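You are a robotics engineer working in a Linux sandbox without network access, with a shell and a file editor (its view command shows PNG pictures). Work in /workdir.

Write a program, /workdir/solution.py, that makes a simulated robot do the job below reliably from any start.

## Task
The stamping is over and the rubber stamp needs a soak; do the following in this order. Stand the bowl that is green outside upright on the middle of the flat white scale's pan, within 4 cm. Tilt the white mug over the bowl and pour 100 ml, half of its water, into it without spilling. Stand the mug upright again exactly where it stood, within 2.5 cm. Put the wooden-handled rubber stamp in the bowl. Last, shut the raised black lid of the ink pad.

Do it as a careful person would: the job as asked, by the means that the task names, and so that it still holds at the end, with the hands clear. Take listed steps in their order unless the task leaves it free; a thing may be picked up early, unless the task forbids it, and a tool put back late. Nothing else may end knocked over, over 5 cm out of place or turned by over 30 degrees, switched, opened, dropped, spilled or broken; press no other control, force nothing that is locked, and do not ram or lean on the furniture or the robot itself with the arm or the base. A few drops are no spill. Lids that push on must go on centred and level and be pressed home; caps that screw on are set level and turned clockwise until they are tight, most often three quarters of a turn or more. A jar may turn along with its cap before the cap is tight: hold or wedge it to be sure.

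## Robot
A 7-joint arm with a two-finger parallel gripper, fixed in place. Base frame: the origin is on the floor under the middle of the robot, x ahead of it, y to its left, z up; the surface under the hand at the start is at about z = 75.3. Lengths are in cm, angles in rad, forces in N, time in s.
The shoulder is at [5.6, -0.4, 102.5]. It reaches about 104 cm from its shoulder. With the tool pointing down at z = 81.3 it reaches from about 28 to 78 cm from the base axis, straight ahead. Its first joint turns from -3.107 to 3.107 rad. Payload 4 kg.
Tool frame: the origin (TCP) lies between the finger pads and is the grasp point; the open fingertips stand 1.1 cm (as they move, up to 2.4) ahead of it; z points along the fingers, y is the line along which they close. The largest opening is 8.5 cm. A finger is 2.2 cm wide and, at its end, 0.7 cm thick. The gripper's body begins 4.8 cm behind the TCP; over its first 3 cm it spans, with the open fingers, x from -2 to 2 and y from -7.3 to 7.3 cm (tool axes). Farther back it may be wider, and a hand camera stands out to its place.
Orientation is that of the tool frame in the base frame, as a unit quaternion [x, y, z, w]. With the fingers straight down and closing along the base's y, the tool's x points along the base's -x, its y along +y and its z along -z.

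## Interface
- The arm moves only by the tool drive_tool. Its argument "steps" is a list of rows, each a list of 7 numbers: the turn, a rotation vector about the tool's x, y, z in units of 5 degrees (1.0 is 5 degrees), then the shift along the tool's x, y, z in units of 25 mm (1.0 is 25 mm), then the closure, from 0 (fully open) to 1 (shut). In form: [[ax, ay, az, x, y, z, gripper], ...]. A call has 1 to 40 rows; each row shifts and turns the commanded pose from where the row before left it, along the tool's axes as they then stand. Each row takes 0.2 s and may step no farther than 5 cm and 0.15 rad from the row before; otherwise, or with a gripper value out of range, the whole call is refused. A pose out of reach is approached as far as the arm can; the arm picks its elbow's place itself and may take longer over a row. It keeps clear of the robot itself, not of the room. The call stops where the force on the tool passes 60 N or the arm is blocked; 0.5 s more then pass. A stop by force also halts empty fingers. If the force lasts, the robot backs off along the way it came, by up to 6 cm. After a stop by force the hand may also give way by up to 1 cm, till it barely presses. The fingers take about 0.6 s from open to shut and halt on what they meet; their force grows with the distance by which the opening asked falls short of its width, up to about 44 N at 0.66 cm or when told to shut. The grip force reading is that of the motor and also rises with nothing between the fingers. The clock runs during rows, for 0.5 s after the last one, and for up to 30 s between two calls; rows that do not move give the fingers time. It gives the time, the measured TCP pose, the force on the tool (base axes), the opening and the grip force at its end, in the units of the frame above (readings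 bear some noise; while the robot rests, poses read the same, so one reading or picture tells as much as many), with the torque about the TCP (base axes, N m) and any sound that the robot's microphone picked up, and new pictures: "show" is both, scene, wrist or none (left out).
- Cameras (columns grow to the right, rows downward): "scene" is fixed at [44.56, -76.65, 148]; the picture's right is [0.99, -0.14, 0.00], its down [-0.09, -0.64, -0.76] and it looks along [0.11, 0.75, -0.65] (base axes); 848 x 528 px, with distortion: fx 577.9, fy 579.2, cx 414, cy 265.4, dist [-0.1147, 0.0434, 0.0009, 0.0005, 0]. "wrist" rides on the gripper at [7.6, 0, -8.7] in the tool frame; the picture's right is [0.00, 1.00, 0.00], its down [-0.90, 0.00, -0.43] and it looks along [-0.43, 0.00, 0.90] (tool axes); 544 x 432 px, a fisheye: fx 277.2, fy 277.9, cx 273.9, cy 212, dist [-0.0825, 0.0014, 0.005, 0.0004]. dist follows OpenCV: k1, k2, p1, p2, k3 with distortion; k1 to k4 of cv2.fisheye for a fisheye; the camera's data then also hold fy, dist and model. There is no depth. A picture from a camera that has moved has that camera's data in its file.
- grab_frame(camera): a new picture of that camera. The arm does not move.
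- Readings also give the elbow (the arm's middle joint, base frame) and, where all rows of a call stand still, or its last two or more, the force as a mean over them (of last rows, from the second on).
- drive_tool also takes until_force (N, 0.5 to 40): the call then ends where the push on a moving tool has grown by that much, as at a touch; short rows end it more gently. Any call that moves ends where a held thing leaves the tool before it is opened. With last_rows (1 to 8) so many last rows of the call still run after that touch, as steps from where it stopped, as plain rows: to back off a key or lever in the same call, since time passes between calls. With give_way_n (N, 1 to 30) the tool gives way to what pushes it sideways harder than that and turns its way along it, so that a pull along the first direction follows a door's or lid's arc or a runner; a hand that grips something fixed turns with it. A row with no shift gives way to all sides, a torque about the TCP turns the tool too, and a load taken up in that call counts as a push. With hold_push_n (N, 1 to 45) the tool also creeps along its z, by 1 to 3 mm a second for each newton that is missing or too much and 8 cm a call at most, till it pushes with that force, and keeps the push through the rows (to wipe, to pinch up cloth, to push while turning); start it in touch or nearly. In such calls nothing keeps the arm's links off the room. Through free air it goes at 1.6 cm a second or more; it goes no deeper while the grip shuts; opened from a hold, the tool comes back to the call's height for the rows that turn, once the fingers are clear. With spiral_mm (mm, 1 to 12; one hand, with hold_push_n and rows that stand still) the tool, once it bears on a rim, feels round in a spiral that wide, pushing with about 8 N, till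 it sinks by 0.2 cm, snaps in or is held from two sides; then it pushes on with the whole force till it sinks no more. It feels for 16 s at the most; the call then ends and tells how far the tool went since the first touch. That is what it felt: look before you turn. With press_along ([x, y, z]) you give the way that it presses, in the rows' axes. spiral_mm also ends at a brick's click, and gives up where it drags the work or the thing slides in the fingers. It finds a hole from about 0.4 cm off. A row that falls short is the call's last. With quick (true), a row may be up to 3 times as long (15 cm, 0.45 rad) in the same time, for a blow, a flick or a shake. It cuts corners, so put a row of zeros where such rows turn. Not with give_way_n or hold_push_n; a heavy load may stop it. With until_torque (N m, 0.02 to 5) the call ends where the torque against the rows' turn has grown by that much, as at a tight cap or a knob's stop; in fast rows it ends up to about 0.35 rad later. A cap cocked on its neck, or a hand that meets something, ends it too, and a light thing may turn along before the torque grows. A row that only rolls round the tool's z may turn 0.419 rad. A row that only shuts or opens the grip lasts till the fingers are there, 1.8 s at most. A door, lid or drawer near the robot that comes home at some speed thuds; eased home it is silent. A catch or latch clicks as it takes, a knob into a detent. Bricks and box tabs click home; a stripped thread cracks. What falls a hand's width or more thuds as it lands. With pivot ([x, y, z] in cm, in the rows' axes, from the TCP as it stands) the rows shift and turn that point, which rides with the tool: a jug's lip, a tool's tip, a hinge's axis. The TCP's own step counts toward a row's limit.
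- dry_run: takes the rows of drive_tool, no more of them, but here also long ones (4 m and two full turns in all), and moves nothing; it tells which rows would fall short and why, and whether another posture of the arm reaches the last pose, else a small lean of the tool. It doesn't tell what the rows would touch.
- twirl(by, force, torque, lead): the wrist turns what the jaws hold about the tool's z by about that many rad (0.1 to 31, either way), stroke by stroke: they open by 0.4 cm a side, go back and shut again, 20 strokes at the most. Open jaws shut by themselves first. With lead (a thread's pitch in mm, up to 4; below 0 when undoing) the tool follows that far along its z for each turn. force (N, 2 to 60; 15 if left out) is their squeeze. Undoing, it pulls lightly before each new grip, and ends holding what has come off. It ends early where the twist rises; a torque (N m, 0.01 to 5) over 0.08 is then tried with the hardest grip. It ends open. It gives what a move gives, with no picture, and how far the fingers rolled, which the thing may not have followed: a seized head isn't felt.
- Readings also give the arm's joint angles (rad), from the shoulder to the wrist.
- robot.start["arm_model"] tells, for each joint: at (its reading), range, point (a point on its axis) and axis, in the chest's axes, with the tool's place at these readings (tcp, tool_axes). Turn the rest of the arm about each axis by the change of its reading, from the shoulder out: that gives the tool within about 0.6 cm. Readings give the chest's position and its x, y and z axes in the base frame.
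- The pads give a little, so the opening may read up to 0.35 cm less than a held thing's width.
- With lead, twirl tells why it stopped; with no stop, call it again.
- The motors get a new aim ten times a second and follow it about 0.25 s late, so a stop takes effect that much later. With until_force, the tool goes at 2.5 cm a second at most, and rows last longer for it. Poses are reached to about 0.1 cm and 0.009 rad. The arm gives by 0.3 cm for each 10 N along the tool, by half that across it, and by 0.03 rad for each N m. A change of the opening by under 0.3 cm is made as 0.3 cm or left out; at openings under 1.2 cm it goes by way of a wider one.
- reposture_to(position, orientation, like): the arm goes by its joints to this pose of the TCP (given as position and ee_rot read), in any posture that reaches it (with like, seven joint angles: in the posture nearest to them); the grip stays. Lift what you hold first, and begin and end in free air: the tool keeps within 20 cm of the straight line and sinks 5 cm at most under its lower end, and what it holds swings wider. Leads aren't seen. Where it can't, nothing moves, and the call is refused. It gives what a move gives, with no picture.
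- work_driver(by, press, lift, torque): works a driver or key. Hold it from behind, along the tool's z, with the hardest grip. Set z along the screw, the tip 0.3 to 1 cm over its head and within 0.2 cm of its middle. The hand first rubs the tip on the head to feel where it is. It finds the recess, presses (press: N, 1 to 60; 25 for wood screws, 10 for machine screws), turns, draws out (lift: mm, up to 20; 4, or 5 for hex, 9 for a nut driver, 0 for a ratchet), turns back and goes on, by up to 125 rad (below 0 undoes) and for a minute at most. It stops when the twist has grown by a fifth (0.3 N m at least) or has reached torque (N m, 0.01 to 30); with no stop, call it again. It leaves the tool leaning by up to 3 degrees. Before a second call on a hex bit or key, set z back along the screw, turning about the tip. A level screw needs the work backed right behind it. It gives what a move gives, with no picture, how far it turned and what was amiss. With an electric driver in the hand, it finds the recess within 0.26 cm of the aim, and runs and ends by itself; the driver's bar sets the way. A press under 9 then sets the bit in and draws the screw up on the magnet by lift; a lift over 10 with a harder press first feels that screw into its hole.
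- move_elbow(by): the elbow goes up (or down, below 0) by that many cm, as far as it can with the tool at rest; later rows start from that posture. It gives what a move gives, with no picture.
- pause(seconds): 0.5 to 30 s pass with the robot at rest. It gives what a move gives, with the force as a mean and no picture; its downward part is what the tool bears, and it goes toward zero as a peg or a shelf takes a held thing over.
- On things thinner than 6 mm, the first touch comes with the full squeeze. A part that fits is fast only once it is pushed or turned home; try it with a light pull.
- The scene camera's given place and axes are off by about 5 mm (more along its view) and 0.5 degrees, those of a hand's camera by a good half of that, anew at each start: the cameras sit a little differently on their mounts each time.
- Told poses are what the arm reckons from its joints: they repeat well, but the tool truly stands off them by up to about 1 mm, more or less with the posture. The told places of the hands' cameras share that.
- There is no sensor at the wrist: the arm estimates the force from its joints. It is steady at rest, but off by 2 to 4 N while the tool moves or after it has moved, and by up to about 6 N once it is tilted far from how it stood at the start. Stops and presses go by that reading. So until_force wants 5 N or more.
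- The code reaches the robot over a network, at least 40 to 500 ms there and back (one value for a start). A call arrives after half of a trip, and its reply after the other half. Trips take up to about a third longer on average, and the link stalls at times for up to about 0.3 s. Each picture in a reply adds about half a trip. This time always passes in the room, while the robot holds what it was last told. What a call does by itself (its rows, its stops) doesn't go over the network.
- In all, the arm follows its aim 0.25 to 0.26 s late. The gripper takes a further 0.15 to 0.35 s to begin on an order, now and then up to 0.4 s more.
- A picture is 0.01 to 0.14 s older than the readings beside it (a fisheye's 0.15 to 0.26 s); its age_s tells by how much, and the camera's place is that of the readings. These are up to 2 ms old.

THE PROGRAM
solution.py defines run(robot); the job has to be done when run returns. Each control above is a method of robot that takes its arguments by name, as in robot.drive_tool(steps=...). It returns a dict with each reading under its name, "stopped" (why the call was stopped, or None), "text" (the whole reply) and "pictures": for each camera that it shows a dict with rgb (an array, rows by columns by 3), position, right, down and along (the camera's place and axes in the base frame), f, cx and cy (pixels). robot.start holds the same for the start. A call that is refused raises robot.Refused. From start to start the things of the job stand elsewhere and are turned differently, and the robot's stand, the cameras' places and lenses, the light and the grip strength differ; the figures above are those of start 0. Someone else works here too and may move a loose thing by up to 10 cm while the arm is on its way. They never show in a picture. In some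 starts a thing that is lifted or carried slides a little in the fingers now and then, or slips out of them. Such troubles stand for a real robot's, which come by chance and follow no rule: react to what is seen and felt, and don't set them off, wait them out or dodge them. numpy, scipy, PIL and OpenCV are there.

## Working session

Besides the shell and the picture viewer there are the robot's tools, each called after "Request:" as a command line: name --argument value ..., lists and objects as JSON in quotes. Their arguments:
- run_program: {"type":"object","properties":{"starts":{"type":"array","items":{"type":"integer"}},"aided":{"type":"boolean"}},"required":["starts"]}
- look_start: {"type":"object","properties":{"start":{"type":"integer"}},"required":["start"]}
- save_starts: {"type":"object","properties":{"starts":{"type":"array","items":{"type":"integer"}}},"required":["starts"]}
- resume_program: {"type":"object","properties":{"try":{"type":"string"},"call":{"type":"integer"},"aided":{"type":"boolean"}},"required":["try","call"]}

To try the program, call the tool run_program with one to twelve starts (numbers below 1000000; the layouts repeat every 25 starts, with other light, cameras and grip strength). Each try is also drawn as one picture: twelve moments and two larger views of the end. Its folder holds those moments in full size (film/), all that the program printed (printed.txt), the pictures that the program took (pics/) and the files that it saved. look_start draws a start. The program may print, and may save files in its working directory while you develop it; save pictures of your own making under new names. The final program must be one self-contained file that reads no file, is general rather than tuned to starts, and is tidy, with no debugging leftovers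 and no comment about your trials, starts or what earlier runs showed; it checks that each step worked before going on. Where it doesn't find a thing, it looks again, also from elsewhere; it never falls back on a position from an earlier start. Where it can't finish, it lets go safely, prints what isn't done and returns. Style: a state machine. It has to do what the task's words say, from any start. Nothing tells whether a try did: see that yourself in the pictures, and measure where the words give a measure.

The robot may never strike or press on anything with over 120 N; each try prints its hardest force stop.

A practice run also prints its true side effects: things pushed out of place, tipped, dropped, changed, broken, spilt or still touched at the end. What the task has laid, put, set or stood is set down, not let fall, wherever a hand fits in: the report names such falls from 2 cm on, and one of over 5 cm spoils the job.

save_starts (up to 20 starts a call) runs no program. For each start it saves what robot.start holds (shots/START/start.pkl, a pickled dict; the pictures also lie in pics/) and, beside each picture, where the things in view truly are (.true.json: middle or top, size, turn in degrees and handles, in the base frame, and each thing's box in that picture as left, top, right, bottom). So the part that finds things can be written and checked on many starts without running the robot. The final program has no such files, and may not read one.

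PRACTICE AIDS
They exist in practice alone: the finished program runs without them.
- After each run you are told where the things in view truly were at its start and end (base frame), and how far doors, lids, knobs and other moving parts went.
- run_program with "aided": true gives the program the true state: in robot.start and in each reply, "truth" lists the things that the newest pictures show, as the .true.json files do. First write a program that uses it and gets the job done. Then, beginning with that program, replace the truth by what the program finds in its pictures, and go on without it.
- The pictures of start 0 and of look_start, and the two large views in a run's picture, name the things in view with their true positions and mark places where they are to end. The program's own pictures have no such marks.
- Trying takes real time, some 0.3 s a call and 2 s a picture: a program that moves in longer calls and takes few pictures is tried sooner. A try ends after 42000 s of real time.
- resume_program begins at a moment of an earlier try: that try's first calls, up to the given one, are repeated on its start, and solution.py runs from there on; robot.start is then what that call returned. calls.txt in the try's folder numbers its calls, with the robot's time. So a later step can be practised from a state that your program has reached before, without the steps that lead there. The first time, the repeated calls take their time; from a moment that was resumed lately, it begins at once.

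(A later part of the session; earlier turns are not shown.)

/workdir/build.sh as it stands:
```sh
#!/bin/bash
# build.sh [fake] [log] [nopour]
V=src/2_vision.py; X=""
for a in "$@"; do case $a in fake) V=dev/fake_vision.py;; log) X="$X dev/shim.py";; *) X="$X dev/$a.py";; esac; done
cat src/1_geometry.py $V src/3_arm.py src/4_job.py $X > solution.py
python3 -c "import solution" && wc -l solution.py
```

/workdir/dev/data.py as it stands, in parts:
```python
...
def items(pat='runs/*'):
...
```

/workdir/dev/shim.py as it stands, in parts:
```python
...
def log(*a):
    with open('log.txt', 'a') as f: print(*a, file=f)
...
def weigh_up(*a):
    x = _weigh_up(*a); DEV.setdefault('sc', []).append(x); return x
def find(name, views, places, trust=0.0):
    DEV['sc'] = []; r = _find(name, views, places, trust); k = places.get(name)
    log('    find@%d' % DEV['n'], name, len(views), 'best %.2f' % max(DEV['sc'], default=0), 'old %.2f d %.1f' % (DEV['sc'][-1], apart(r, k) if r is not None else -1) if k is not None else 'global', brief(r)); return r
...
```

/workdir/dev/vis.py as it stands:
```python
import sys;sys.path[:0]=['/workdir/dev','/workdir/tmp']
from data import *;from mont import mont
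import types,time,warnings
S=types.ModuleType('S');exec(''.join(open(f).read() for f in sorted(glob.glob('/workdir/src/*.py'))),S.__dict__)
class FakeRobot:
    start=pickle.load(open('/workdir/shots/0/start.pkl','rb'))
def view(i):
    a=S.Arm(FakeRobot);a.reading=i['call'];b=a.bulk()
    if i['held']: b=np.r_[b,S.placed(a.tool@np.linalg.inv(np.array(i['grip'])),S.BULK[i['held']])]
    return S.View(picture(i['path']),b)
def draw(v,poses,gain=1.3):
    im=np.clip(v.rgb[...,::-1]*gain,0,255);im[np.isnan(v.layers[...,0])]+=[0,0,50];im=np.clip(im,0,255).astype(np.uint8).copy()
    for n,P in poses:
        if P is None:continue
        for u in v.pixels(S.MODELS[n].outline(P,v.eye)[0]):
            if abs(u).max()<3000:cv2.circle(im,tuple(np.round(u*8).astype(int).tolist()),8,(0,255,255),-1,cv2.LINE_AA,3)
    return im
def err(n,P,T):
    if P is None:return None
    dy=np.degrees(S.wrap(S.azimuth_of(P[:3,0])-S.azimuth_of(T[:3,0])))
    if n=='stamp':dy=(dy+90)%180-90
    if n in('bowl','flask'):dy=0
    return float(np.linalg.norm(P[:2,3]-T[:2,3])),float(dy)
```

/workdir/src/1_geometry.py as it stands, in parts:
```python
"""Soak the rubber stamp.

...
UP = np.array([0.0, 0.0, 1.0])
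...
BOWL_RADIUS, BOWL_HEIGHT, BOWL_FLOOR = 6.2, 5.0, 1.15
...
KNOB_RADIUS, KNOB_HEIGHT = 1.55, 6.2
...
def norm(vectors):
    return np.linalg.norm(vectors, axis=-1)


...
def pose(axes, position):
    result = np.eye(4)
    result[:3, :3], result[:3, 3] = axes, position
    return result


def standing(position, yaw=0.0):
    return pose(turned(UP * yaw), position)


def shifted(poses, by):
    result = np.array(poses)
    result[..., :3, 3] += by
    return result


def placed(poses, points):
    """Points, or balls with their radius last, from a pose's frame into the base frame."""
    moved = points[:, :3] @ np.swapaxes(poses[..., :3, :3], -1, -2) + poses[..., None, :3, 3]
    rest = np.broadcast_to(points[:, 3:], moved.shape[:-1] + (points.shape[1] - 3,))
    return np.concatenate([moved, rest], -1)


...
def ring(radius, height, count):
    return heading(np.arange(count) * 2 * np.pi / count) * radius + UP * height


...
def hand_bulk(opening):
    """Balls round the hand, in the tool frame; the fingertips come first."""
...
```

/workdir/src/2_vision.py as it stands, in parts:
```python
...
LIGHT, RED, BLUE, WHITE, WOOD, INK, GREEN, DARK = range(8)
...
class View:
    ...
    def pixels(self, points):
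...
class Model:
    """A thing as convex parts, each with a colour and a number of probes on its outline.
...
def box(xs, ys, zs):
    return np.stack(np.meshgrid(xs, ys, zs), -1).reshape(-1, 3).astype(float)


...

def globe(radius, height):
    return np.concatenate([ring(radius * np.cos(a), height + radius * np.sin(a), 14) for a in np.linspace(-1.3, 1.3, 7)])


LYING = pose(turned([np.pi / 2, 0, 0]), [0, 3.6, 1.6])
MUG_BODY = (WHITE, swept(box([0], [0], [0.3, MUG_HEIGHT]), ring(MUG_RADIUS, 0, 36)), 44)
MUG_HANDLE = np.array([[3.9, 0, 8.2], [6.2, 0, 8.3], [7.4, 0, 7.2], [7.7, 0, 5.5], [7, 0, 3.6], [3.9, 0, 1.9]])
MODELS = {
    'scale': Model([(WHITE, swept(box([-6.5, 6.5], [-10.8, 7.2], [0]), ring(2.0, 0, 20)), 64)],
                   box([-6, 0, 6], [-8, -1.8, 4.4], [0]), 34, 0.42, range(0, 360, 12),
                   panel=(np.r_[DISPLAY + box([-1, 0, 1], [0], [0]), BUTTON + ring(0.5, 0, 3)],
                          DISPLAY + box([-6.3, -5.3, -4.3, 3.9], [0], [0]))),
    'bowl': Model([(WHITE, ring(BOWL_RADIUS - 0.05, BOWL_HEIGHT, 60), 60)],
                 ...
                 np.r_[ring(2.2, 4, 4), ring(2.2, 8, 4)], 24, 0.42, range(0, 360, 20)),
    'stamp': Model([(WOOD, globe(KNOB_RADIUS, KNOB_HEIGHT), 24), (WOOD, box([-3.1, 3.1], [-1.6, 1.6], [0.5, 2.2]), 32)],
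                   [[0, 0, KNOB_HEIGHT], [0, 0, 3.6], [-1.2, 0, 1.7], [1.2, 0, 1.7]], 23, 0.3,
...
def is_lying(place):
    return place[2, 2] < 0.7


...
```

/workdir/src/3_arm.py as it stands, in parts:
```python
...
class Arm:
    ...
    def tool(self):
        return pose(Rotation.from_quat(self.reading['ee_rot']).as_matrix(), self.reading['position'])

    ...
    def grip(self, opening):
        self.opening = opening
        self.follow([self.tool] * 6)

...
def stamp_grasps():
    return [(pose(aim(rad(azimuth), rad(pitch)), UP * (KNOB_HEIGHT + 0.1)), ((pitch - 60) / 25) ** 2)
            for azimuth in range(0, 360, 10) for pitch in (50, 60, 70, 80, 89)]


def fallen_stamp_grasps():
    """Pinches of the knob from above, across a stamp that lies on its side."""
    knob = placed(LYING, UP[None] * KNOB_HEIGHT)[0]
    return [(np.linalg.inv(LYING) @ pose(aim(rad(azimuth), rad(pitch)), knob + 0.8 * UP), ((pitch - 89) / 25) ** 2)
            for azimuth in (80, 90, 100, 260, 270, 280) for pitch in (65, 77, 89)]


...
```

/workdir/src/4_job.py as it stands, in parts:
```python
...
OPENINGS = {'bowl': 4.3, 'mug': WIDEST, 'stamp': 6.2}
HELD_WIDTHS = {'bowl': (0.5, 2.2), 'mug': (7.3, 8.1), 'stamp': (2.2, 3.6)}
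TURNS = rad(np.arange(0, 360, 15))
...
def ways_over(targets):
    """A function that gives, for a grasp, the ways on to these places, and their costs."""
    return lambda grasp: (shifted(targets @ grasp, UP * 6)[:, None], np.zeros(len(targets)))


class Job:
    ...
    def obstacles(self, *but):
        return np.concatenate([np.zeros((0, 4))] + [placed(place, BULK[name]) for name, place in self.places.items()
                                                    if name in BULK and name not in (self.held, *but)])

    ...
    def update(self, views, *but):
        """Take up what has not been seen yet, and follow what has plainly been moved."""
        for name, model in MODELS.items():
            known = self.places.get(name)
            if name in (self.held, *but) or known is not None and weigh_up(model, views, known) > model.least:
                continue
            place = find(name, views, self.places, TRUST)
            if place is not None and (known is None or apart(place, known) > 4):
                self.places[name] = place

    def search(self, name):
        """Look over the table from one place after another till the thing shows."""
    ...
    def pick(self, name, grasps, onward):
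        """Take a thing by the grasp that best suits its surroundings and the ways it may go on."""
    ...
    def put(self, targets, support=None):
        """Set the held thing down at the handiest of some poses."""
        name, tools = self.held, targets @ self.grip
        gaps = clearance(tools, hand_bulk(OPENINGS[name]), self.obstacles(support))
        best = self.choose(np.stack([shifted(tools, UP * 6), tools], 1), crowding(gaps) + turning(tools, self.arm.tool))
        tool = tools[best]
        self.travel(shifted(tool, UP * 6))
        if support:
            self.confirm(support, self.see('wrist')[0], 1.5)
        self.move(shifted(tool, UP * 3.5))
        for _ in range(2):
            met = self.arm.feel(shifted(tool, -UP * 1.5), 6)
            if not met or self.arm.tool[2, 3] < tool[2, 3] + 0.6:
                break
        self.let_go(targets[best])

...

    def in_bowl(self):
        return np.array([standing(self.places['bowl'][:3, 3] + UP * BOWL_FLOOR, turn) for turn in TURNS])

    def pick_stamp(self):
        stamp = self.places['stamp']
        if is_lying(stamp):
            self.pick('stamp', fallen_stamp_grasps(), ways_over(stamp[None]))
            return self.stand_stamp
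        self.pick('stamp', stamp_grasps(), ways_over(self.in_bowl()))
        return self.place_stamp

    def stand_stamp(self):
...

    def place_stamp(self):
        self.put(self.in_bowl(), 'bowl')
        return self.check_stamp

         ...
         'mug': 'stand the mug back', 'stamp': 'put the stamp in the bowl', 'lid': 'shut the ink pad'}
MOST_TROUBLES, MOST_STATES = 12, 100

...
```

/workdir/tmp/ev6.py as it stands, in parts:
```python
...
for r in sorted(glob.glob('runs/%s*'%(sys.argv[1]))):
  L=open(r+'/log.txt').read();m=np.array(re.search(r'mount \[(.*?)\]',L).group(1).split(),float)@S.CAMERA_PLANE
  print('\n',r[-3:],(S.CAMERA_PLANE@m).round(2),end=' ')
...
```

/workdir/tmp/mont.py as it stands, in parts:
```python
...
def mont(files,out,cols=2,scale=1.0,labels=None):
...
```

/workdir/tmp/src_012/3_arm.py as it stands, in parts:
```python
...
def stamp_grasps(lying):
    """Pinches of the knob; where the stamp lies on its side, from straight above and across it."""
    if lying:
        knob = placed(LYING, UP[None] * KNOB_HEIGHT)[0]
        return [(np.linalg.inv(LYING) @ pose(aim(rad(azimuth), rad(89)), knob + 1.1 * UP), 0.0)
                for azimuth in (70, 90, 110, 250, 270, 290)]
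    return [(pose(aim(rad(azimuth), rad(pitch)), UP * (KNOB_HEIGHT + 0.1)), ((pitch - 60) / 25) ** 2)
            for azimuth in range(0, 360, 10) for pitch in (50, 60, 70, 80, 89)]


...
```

View /workdir/tmp/a.png

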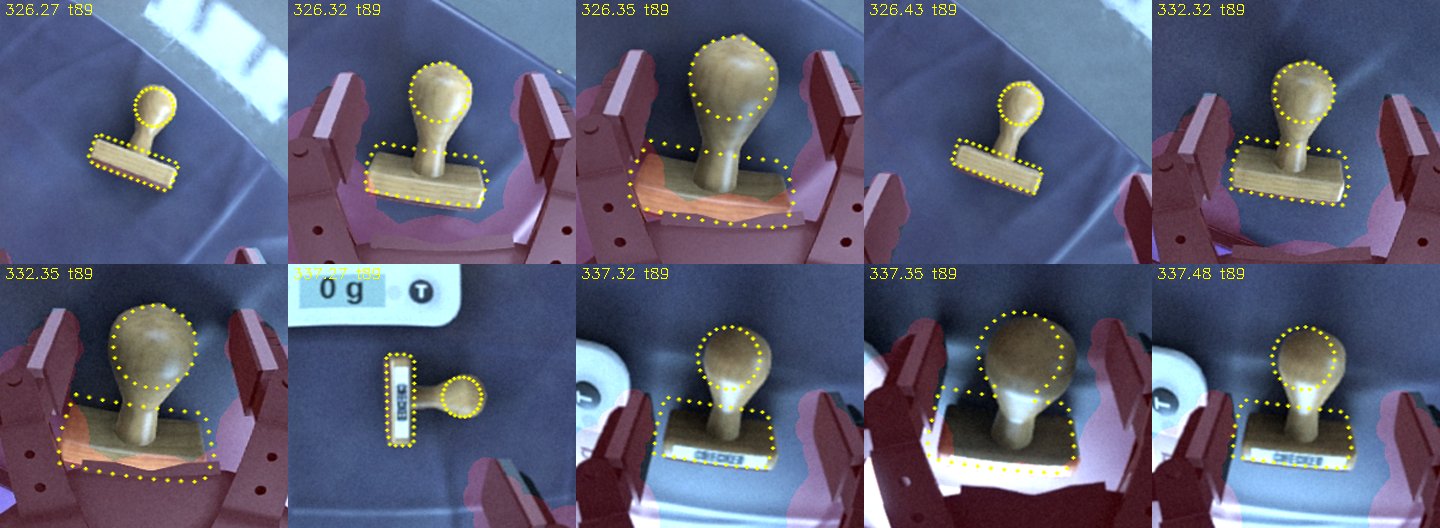

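```bash
cd /workdir && export OMP_NUM_THREADS=1; python3 - <<'E'
p='src/4_job.py';s=open(p).read()
a=s.index("    def in_bowl(self):");b=s.index("    def place_stamp(self):")
s=s[:a]+'''    def in_bowl(self):
        """Poses for the stamp in the bowl, upright or on its side as it was found."""
        rest = shifted(LYING, UP * 2.6) if is_lying(self.places['stamp']) else standing(UP * BOWL_FLOOR)
        return np.array([standing(self.places['bowl'][:3, 3], turn) @ rest for turn in TURNS])

    def pick_stamp(self):
        grasps = fallen_stamp_grasps() if is_lying(self.places['stamp']) else stamp_grasps()
        self.pick('stamp', grasps, ways_over(self.in_bowl()))
        return self.place_stamp

'''+s[b:]
open(p,'w').write(s)
p='src/3_arm.py';s=open(p).read()
s=s.replace("knob + 0.8 * UP","knob + 1.1 * UP").replace("(80, 90, 100, 260, 270, 280) for pitch in (65, 77, 89)","range(0, 360, 15) if abs(np.sin(rad(azimuth))) > 0.6 for pitch in (53, 65, 77, 89)")
open(p,'w').write(s)
E
cat > tmp/ev7.py <<'E'
import sys;sys.path.insert(0,'dev')
from vis import *
from multiprocessing import Pool
import re
cv2.setNumThreads(1)
I=[]
for r in sorted(glob.glob('runs/01[379]*')):
    L=open(r+'/log.txt').read();m=np.array(re.search(r'mount \[(.*?)\]',L).group(1).split(),float)@S.CAMERA_PLANE
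    J=[dict(i,m=m) for i in items(r) if i['cam']=='wrist' and 'stamp' in str(i['state']) and not i['held'] and 'rubber stamp' in i['seen'] and i['T']['rubber stamp']['tilt'] in(0,89,90) and i['T']['rubber stamp']['centre'][2]<79.2]
    I+=J[:3] if '013' in r else J[:18:1] if '019' in r else J[3:6]
def mk(h0,h1,cone,nk,nh):
    knob=S.globe(S.KNOB_RADIUS,S.KNOB_HEIGHT)
    if cone:knob=np.r_[knob,S.ring(0.7,3.7,10)]
    return S.Model([(S.WOOD,knob,nk),(S.WOOD,S.box([-3.1,3.1],[-1.6,1.6],[h0,h1]),nh)],[[0,0,S.KNOB_HEIGHT],[0,0,3.6],[-1.2,0,1.7],[1.2,0,1.7]],23,0.3,range(0,360,20),(np.eye(4),S.LYING))
MS=[mk(.5,2.2,0,24,32),mk(.5,2.2,1,30,32),mk(.5,1.9,1,30,32),mk(.5,1.7,1,30,32),mk(.3,1.8,1,36,28)]
def one(k):
    i=I[k];v=view(i);v.eye+=tool(i['call'])[:3,:3]@i['m'];t=i['T']['rubber stamp'];out=[]
    T=i['poses']['stamp']
    if t['tilt']:
        h=np.array(t['handles'][0])-t['centre']
        T=max([S.shifted(S.standing(np.zeros(3),np.radians(t['yaw'])+k*np.pi)@S.pose(S.LYING[:3,:3],[0,3.9,0]),t['centre']) for k in(0,1)],key=lambda p:p[:3,2]@h)
    for m in MS:
        S.MODELS['stamp']=m;P=S.find('stamp',[v],{'stamp':S.shifted(T,[.5,-.6,0])})
        kn=np.array([[0,0,6.2]]);out.append((9,0) if P is None else (S.norm((S.placed(P,kn)-S.placed(T,kn))[0]),S.weigh_up(m,[v],P)))
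    return t['tilt']>0,out
with Pool(2) as p:R=p.map(one,range(len(I)))
for ly in(False,True):
    A=np.array([r[1] for r in R if r[0]==ly]);print('lying',ly,len(A))
    for k in range(len(MS)):print('  ',k,'med %.2f p90 %.2f max %.2f score med %.2f min %.2f'%(np.median(A[:,k,0]),np.percentile(A[:,k,0],90),A[:,k,0].max(),np.median(A[:,k,1]),A[:,k,1].min()))
E
python3 tmp/ev7.py
```

```text
lying False 36
   0 med 0.16 p90 0.28 max 0.32 score med 0.70 min 0.61
   1 med 0.16 p90 0.28 max 0.32 score med 0.70 min 0.60
   2 med 0.16 p90 0.30 max 0.35 score med 0.72 min 0.62
   3 med 0.16 p90 0.29 max 0.35 score med 0.73 min 0.62
   4 med 0.20 p90 0.30 max 0.32 score med 0.73 min 0.62
lying True 54
   0 med 0.48 p90 0.86 max 5.43 score med 0.52 min 0.37
   1 med 0.44 p90 0.89 max 1.11 score med 0.61 min 0.42
   2 med 0.28 p90 0.62 max 0.78 score med 0.68 min 0.41
   3 med 0.20 p90 0.35 max 1.23 score med 0.66 min 0.42
   4 med 0.21 p90 0.38 max 0.73 score med 0.69 min 0.46
```

```bash
cd /workdir && python3 - <<'E'
p='src/2_vision.py';s=open(p).read()
s=s.replace('''    'stamp': Model([(WOOD, globe(KNOB_RADIUS, KNOB_HEIGHT), 24), (WOOD, box([-3.1, 3.1], [-1.6, 1.6], [0.5, 2.2]), 32)],''','''    'stamp': Model([(WOOD, KNOB, 36), (WOOD, box([-3.1, 3.1], [-1.6, 1.6], [0.3, 1.8]), 28)],''')
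a=s.index("def globe(");b=s.index("LYING = pose(")
s=s[:a]+s[b:]
s=s.replace("MUG_BODY = (WHITE","""KNOB = np.concatenate([ring(0.7, 3.7, 10)] + [ring(KNOB_RADIUS * np.cos(a), KNOB_HEIGHT + KNOB_RADIUS * np.sin(a), 14)
                                              for a in np.linspace(-1.3, 1.3, 7)])
MUG_BODY = (WHITE""")
open(p,'w').write(s)
p='src/4_job.py';s=open(p).read()
s=s.replace("MOST_TROUBLES, MOST_STATES = 12, 100","MOST_TROUBLES, MOST_STATES = 12, 70")
open(p,'w').write(s)
E
./build.sh log lying
```

```text
1270 solution.py
```

Request:
run_program --starts '[326,337,332]' --aided true

```text
start 326: the program ran to its end; ended at 108 s after 50 calls; force stops 0; side effects: none; picture: runs/020_start326/film.png
truly, at the start (base frame, cm): weighing bowl middle [72.0, 5.0, 77.5], turned 180.0 degrees; table scale pan top [78.0, -24.7, 76.8], turned 0.0 degrees; mug middle [56.2, 2.0, 79.7], turned 180.0 degrees; rubber stamp middle [55.7, -53.9, 78.9], turned 22.0 degrees; ink pad lid middle [45.4, -27.9, 79.6], turned to 100.0 degrees (shut 0.0, open 180.0); ink pad middle [45.7, -33.2, 75.8], turned 4.0 degrees; flask cup middle [28.0, -57.0, 94.2], turned 180.0 degrees; lid middle [61.0, -16.0, 78.6], turned -172.0 degrees; batch card middle [45.5, -13.5, 75.1], turned -2.0 degrees; vacuum flask middle [28.0, -57.0, 85.4], turned 180.0 degrees; sponge middle [33.0, -2.0, 76.6]; table scale middle [78.0, -26.5, 75.9], turned 0.0 degrees
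truly, at the end (base frame, cm): weighing bowl middle [72.1, 4.4, 77.5], turned 169.0 degrees; table scale pan top [78.0, -24.7, 76.8], turned 0.0 degrees; mug middle [56.2, 2.0, 79.7], turned 180.0 degrees; rubber stamp middle [72.1, 4.1, 78.0], turned 37.0 degrees; ink pad lid middle [45.4, -27.9, 79.6], turned to 100.0 degrees (shut 0.0, open 180.0); fitted cord lock slider middle [78.7, -2.2, 75.3], slid to -0.0 (shut 0.0, open 0.3); finished cord lock middle [79.5, -2.5, 75.3], turned -115.0 degrees; fitted cord lock slider middle [80.7, -7.7, 75.3], slid to -0.0 (shut 0.0, open 0.3); finished cord lock middle [81.5, -7.5, 75.3], turned -80.0 degrees; fitted cord lock slider middle [84.7, -3.3, 75.3], slid to -0.0 (shut 0.0, open 0.3); lid middle [61.0, -16.0, 78.6], turned -172.0 degrees; finished cord lock middle [85.0, -4.0, 75.3], turned -160.0 degrees; sample box middle [61.0, -16.0, 76.9], turned -172.0 degrees; finished cord lock middle [87.0, -8.5, 75.3], turned 140.0 degrees; fitted cord lock slider middle [87.5, -7.9, 75.3], slid to -0.0 (shut 0.0, open 0.3); marker pen middle [37.8, 8.0, 75.9], turned 105.0 degrees
truly, parts that move: ink pad lid turns from 0 (shut) to 180 (open) degrees: 100 at the start, 100 to 100 on the way, 100 at the end; table scale tare button slides from 0 (shut) to 2 (open) mm: -0 at the start, -0 to -0 on the way, -0 at the end; fitted cord lock slider slides from 0 (shut) to 3 (open) mm: -0 at the start, -0 to -0 on the way, -0 at the end
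Not done: stand the bowl on the scale; pour 100 ml into the bowl; stand the mug back; shut the ink pad

start 337: the program ran to its end; ended at 100 s after 49 calls; force stops 0; side effects: none; picture: runs/020_start337/film.png
truly, at the start (base frame, cm): weighing bowl middle [90.0, 8.0, 77.5], turned 90.0 degrees; table scale pan top [60.3, 2.0, 76.8], turned -90.0 degrees; mug middle [81.3, 29.4, 79.7], turned 94.0 degrees; rubber stamp middle [42.1, 0.3, 78.9], turned -178.0 degrees; ink pad lid middle [57.1, 34.6, 79.6], turned to 100.0 degrees (shut 0.0, open 180.0); table scale tare button middle [49.9, -3.5, 76.9], slid to -0.0 (shut 0.0, open 0.2); table scale middle [58.5, 2.0, 75.9], turned -90.0 degrees; lid middle [69.0, 19.0, 78.6], turned 98.0 degrees; sample box middle [69.0, 19.0, 76.9], turned 98.0 degrees; lid middle [71.5, -13.0, 78.1], turned 95.0 degrees; spring tub middle [71.5, -13.0, 76.6], turned 95.0 degrees; fitted cord lock slider middle [77.4, -0.7, 75.3], slid to -0.0 (shut 0.0, open 0.3); finished cord lock middle [77.5, -1.5, 75.3], turned -170.0 degrees; ink pad middle [51.8, 34.3, 75.8], turned -86.0 degrees; finished cord lock middle [76.5, -7.0, 75.3], turned 50.0 degrees
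truly, at the end (base frame, cm): weighing bowl middle [89.9, 8.2, 77.5], turned 89.0 degrees; table scale pan top [60.3, 2.0, 76.8], turned -90.0 degrees; mug middle [81.3, 29.4, 79.7], turned 94.0 degrees; rubber stamp middle [89.7, 8.2, 77.9], turned -101.0 degrees; ink pad lid middle [57.1, 34.6, 79.6], turned to 100.0 degrees (shut 0.0, open 180.0); fitted cord lock slider middle [82.9, 1.3, 75.3], slid to -0.0 (shut 0.0, open 0.3); finished cord lock middle [82.5, 0.5, 75.3], turned 155.0 degrees; fitted cord lock slider middle [77.4, -0.7, 75.3], slid to -0.0 (shut 0.0, open 0.3); finished cord lock middle [77.5, -1.5, 75.3], turned -170.0 degrees; fitted cord lock slider middle [81.8, -4.7, 75.3], slid to -0.0 (shut 0.0, open 0.3); finished cord lock middle [81.0, -5.0, 75.3], turned 110.0 degrees; finished cord lock middle [76.5, -7.0, 75.3], turned 50.0 degrees; lid middle [69.0, 19.0, 78.6], turned 98.0 degrees; sample box middle [69.0, 19.0, 76.9], turned 98.0 degrees; lid middle [71.5, -13.0, 78.1], turned 95.0 degrees; spring tub middle [71.5, -13.0, 76.6], turned 95.0 degrees
truly, parts that move: ink pad lid turns from 0 (shut) to 180 (open) degrees: 100 at the start, 100 to 100 on the way, 100 at the end; table scale tare button slides from 0 (shut) to 2 (open) mm: -0 at the start, -0 to -0 on the way, -0 at the end; fitted cord lock slider slides from 0 (shut) to 3 (open) mm: -0 at the start, -0 to -0 on the way, -0 at the end
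Not done: stand the bowl on the scale; pour 100 ml into the bowl; stand the mug back; shut the ink pad

start 332: the program ran to its end; ended at 115 s after 50 calls; force stops 0; side effects: none; picture: runs/020_start332/film.png
truly, at the start (base frame, cm): weighing bowl middle [82.0, 5.0, 77.5], turned 180.0 degrees; table scale pan top [88.0, -24.7, 76.8], turned 0.0 degrees; mug middle [66.2, -4.8, 79.7], turned 5.0 degrees; rubber stamp middle [53.3, -42.9, 78.9], turned 20.0 degrees; ink pad lid middle [55.4, -27.9, 79.6], turned to 100.0 degrees (shut 0.0, open 180.0); ink pad middle [55.7, -33.2, 75.8], turned 4.0 degrees; flask cup middle [38.0, -57.0, 94.2], turned 180.0 degrees; batch card middle [55.5, -13.5, 75.1], turned -2.0 degrees; sponge middle [43.0, -2.0, 76.6]; vacuum flask middle [38.0, -57.0, 85.4], turned 180.0 degrees; lid middle [71.0, -16.0, 78.6], turned -172.0 degrees; sample box middle [71.0, -16.0, 76.9], turned -172.0 degrees; marker cap middle [42.8, 6.5, 75.9], turned 105.0 degrees
truly, at the end (base frame, cm): weighing bowl middle [82.7, 3.9, 77.5], turned 169.0 degrees; table scale pan top [88.0, -24.7, 76.8], turned 0.0 degrees; mug middle [66.2, -4.8, 79.7], turned 5.0 degrees; rubber stamp middle [84.1, 3.3, 78.4], turned 55.0 degrees; ink pad lid middle [55.4, -27.9, 79.6], turned to 100.0 degrees (shut 0.0, open 180.0); fitted cord lock slider middle [88.7, -2.2, 75.3], slid to -0.0 (shut 0.0, open 0.3); finished cord lock middle [89.5, -2.5, 75.3], turned -115.0 degrees; fitted cord lock slider middle [90.7, -7.7, 75.3], slid to -0.0 (shut 0.0, open 0.3); finished cord lock middle [91.5, -7.5, 75.3], turned -80.0 degrees; fitted cord lock slider middle [94.7, -3.3, 75.3], slid to -0.0 (shut 0.0, open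 0.3); finished cord lock middle [95.0, -4.0, 75.3], turned -160.0 degrees; lid middle [71.0, -16.0, 78.6], turned -172.0 degrees; sample box middle [71.0, -16.0, 76.9], turned -172.0 degrees; finished cord lock middle [97.0, -8.5, 75.3], turned 140.0 degrees; fitted cord lock slider middle [97.5, -7.9, 75.3], slid to -0.0 (shut 0.0, open 0.3); marker pen middle [47.8, 8.0, 75.9], turned 105.0 degrees
truly, parts that move: ink pad lid turns from 0 (shut) to 180 (open) degrees: 100 at the start, 100 to 100 on the way, 100 at the end; fitted cord lock slider slides from 0 (shut) to 3 (open) mm: -0 at the start, -0 to -0 on the way, -0 at the end; table scale tare button slides from 0 (shut) to 2 (open) mm: -0 at the start, -0 to -0 on the way, -0 at the end
Not done: stand the bowl on the scale; pour 100 ml into the bowl; stand the mug back; shut the ink pad
```

```bash
cd /workdir && export OMP_NUM_THREADS=1; python3 - <<'E'
import sys;sys.path.insert(0,'dev')
from vis import *
ims=[];L=[]
for r in('326','332','337'):
  for i in [i for i in items('runs/020_start'+r) if i['cam']=='wrist'][-2:]:
        t=i['T']['rubber stamp'];v=view(i);u=v.pixels(np.array(t['centre']))
        im=cv2.imread(i['path']+'.png');x,y=np.clip(u.astype(int),[120,110],[424,322])
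        ims.append(im[y-110:y+110,x-120:x+120]);L.append('%s.%d t%d'%(r,i['n'],t['tilt']))
mont(ims,'tmp/a.png',6,1.0,L)
E
```

```text
(no output)
```

View /workdir/tmp/a.png

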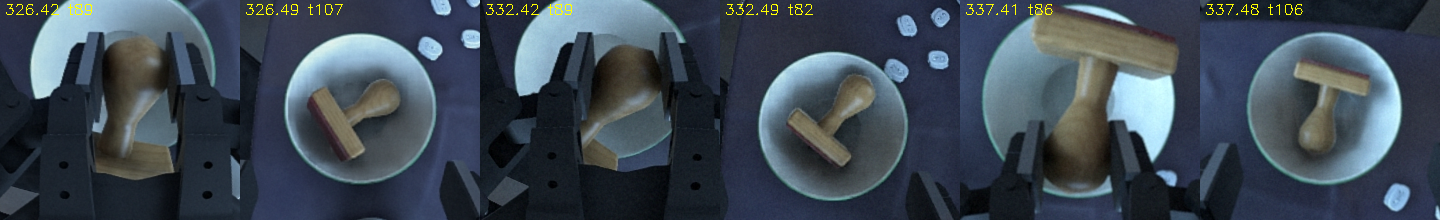

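```bash
cd /workdir && python3 - <<'E'
p='src/4_job.py';s=open(p).read()
s=s.replace("HELD_WIDTHS = {","RELEASES = {**OPENINGS, 'stamp': 4.5}\nHELD_WIDTHS = {")
s=s.replace("hand_bulk(OPENINGS[name]), self.obstacles(support))","hand_bulk(RELEASES[name]), self.obstacles(support))")
s=s.replace('''        self.places[name] = place
        self.arm.grip(OPENINGS[name])''','''        self.places[name] = place
        self.arm.grip(RELEASES[name])''')
open(p,'w').write(s)
E
./build.sh log
```

```text
1260 solution.py
```

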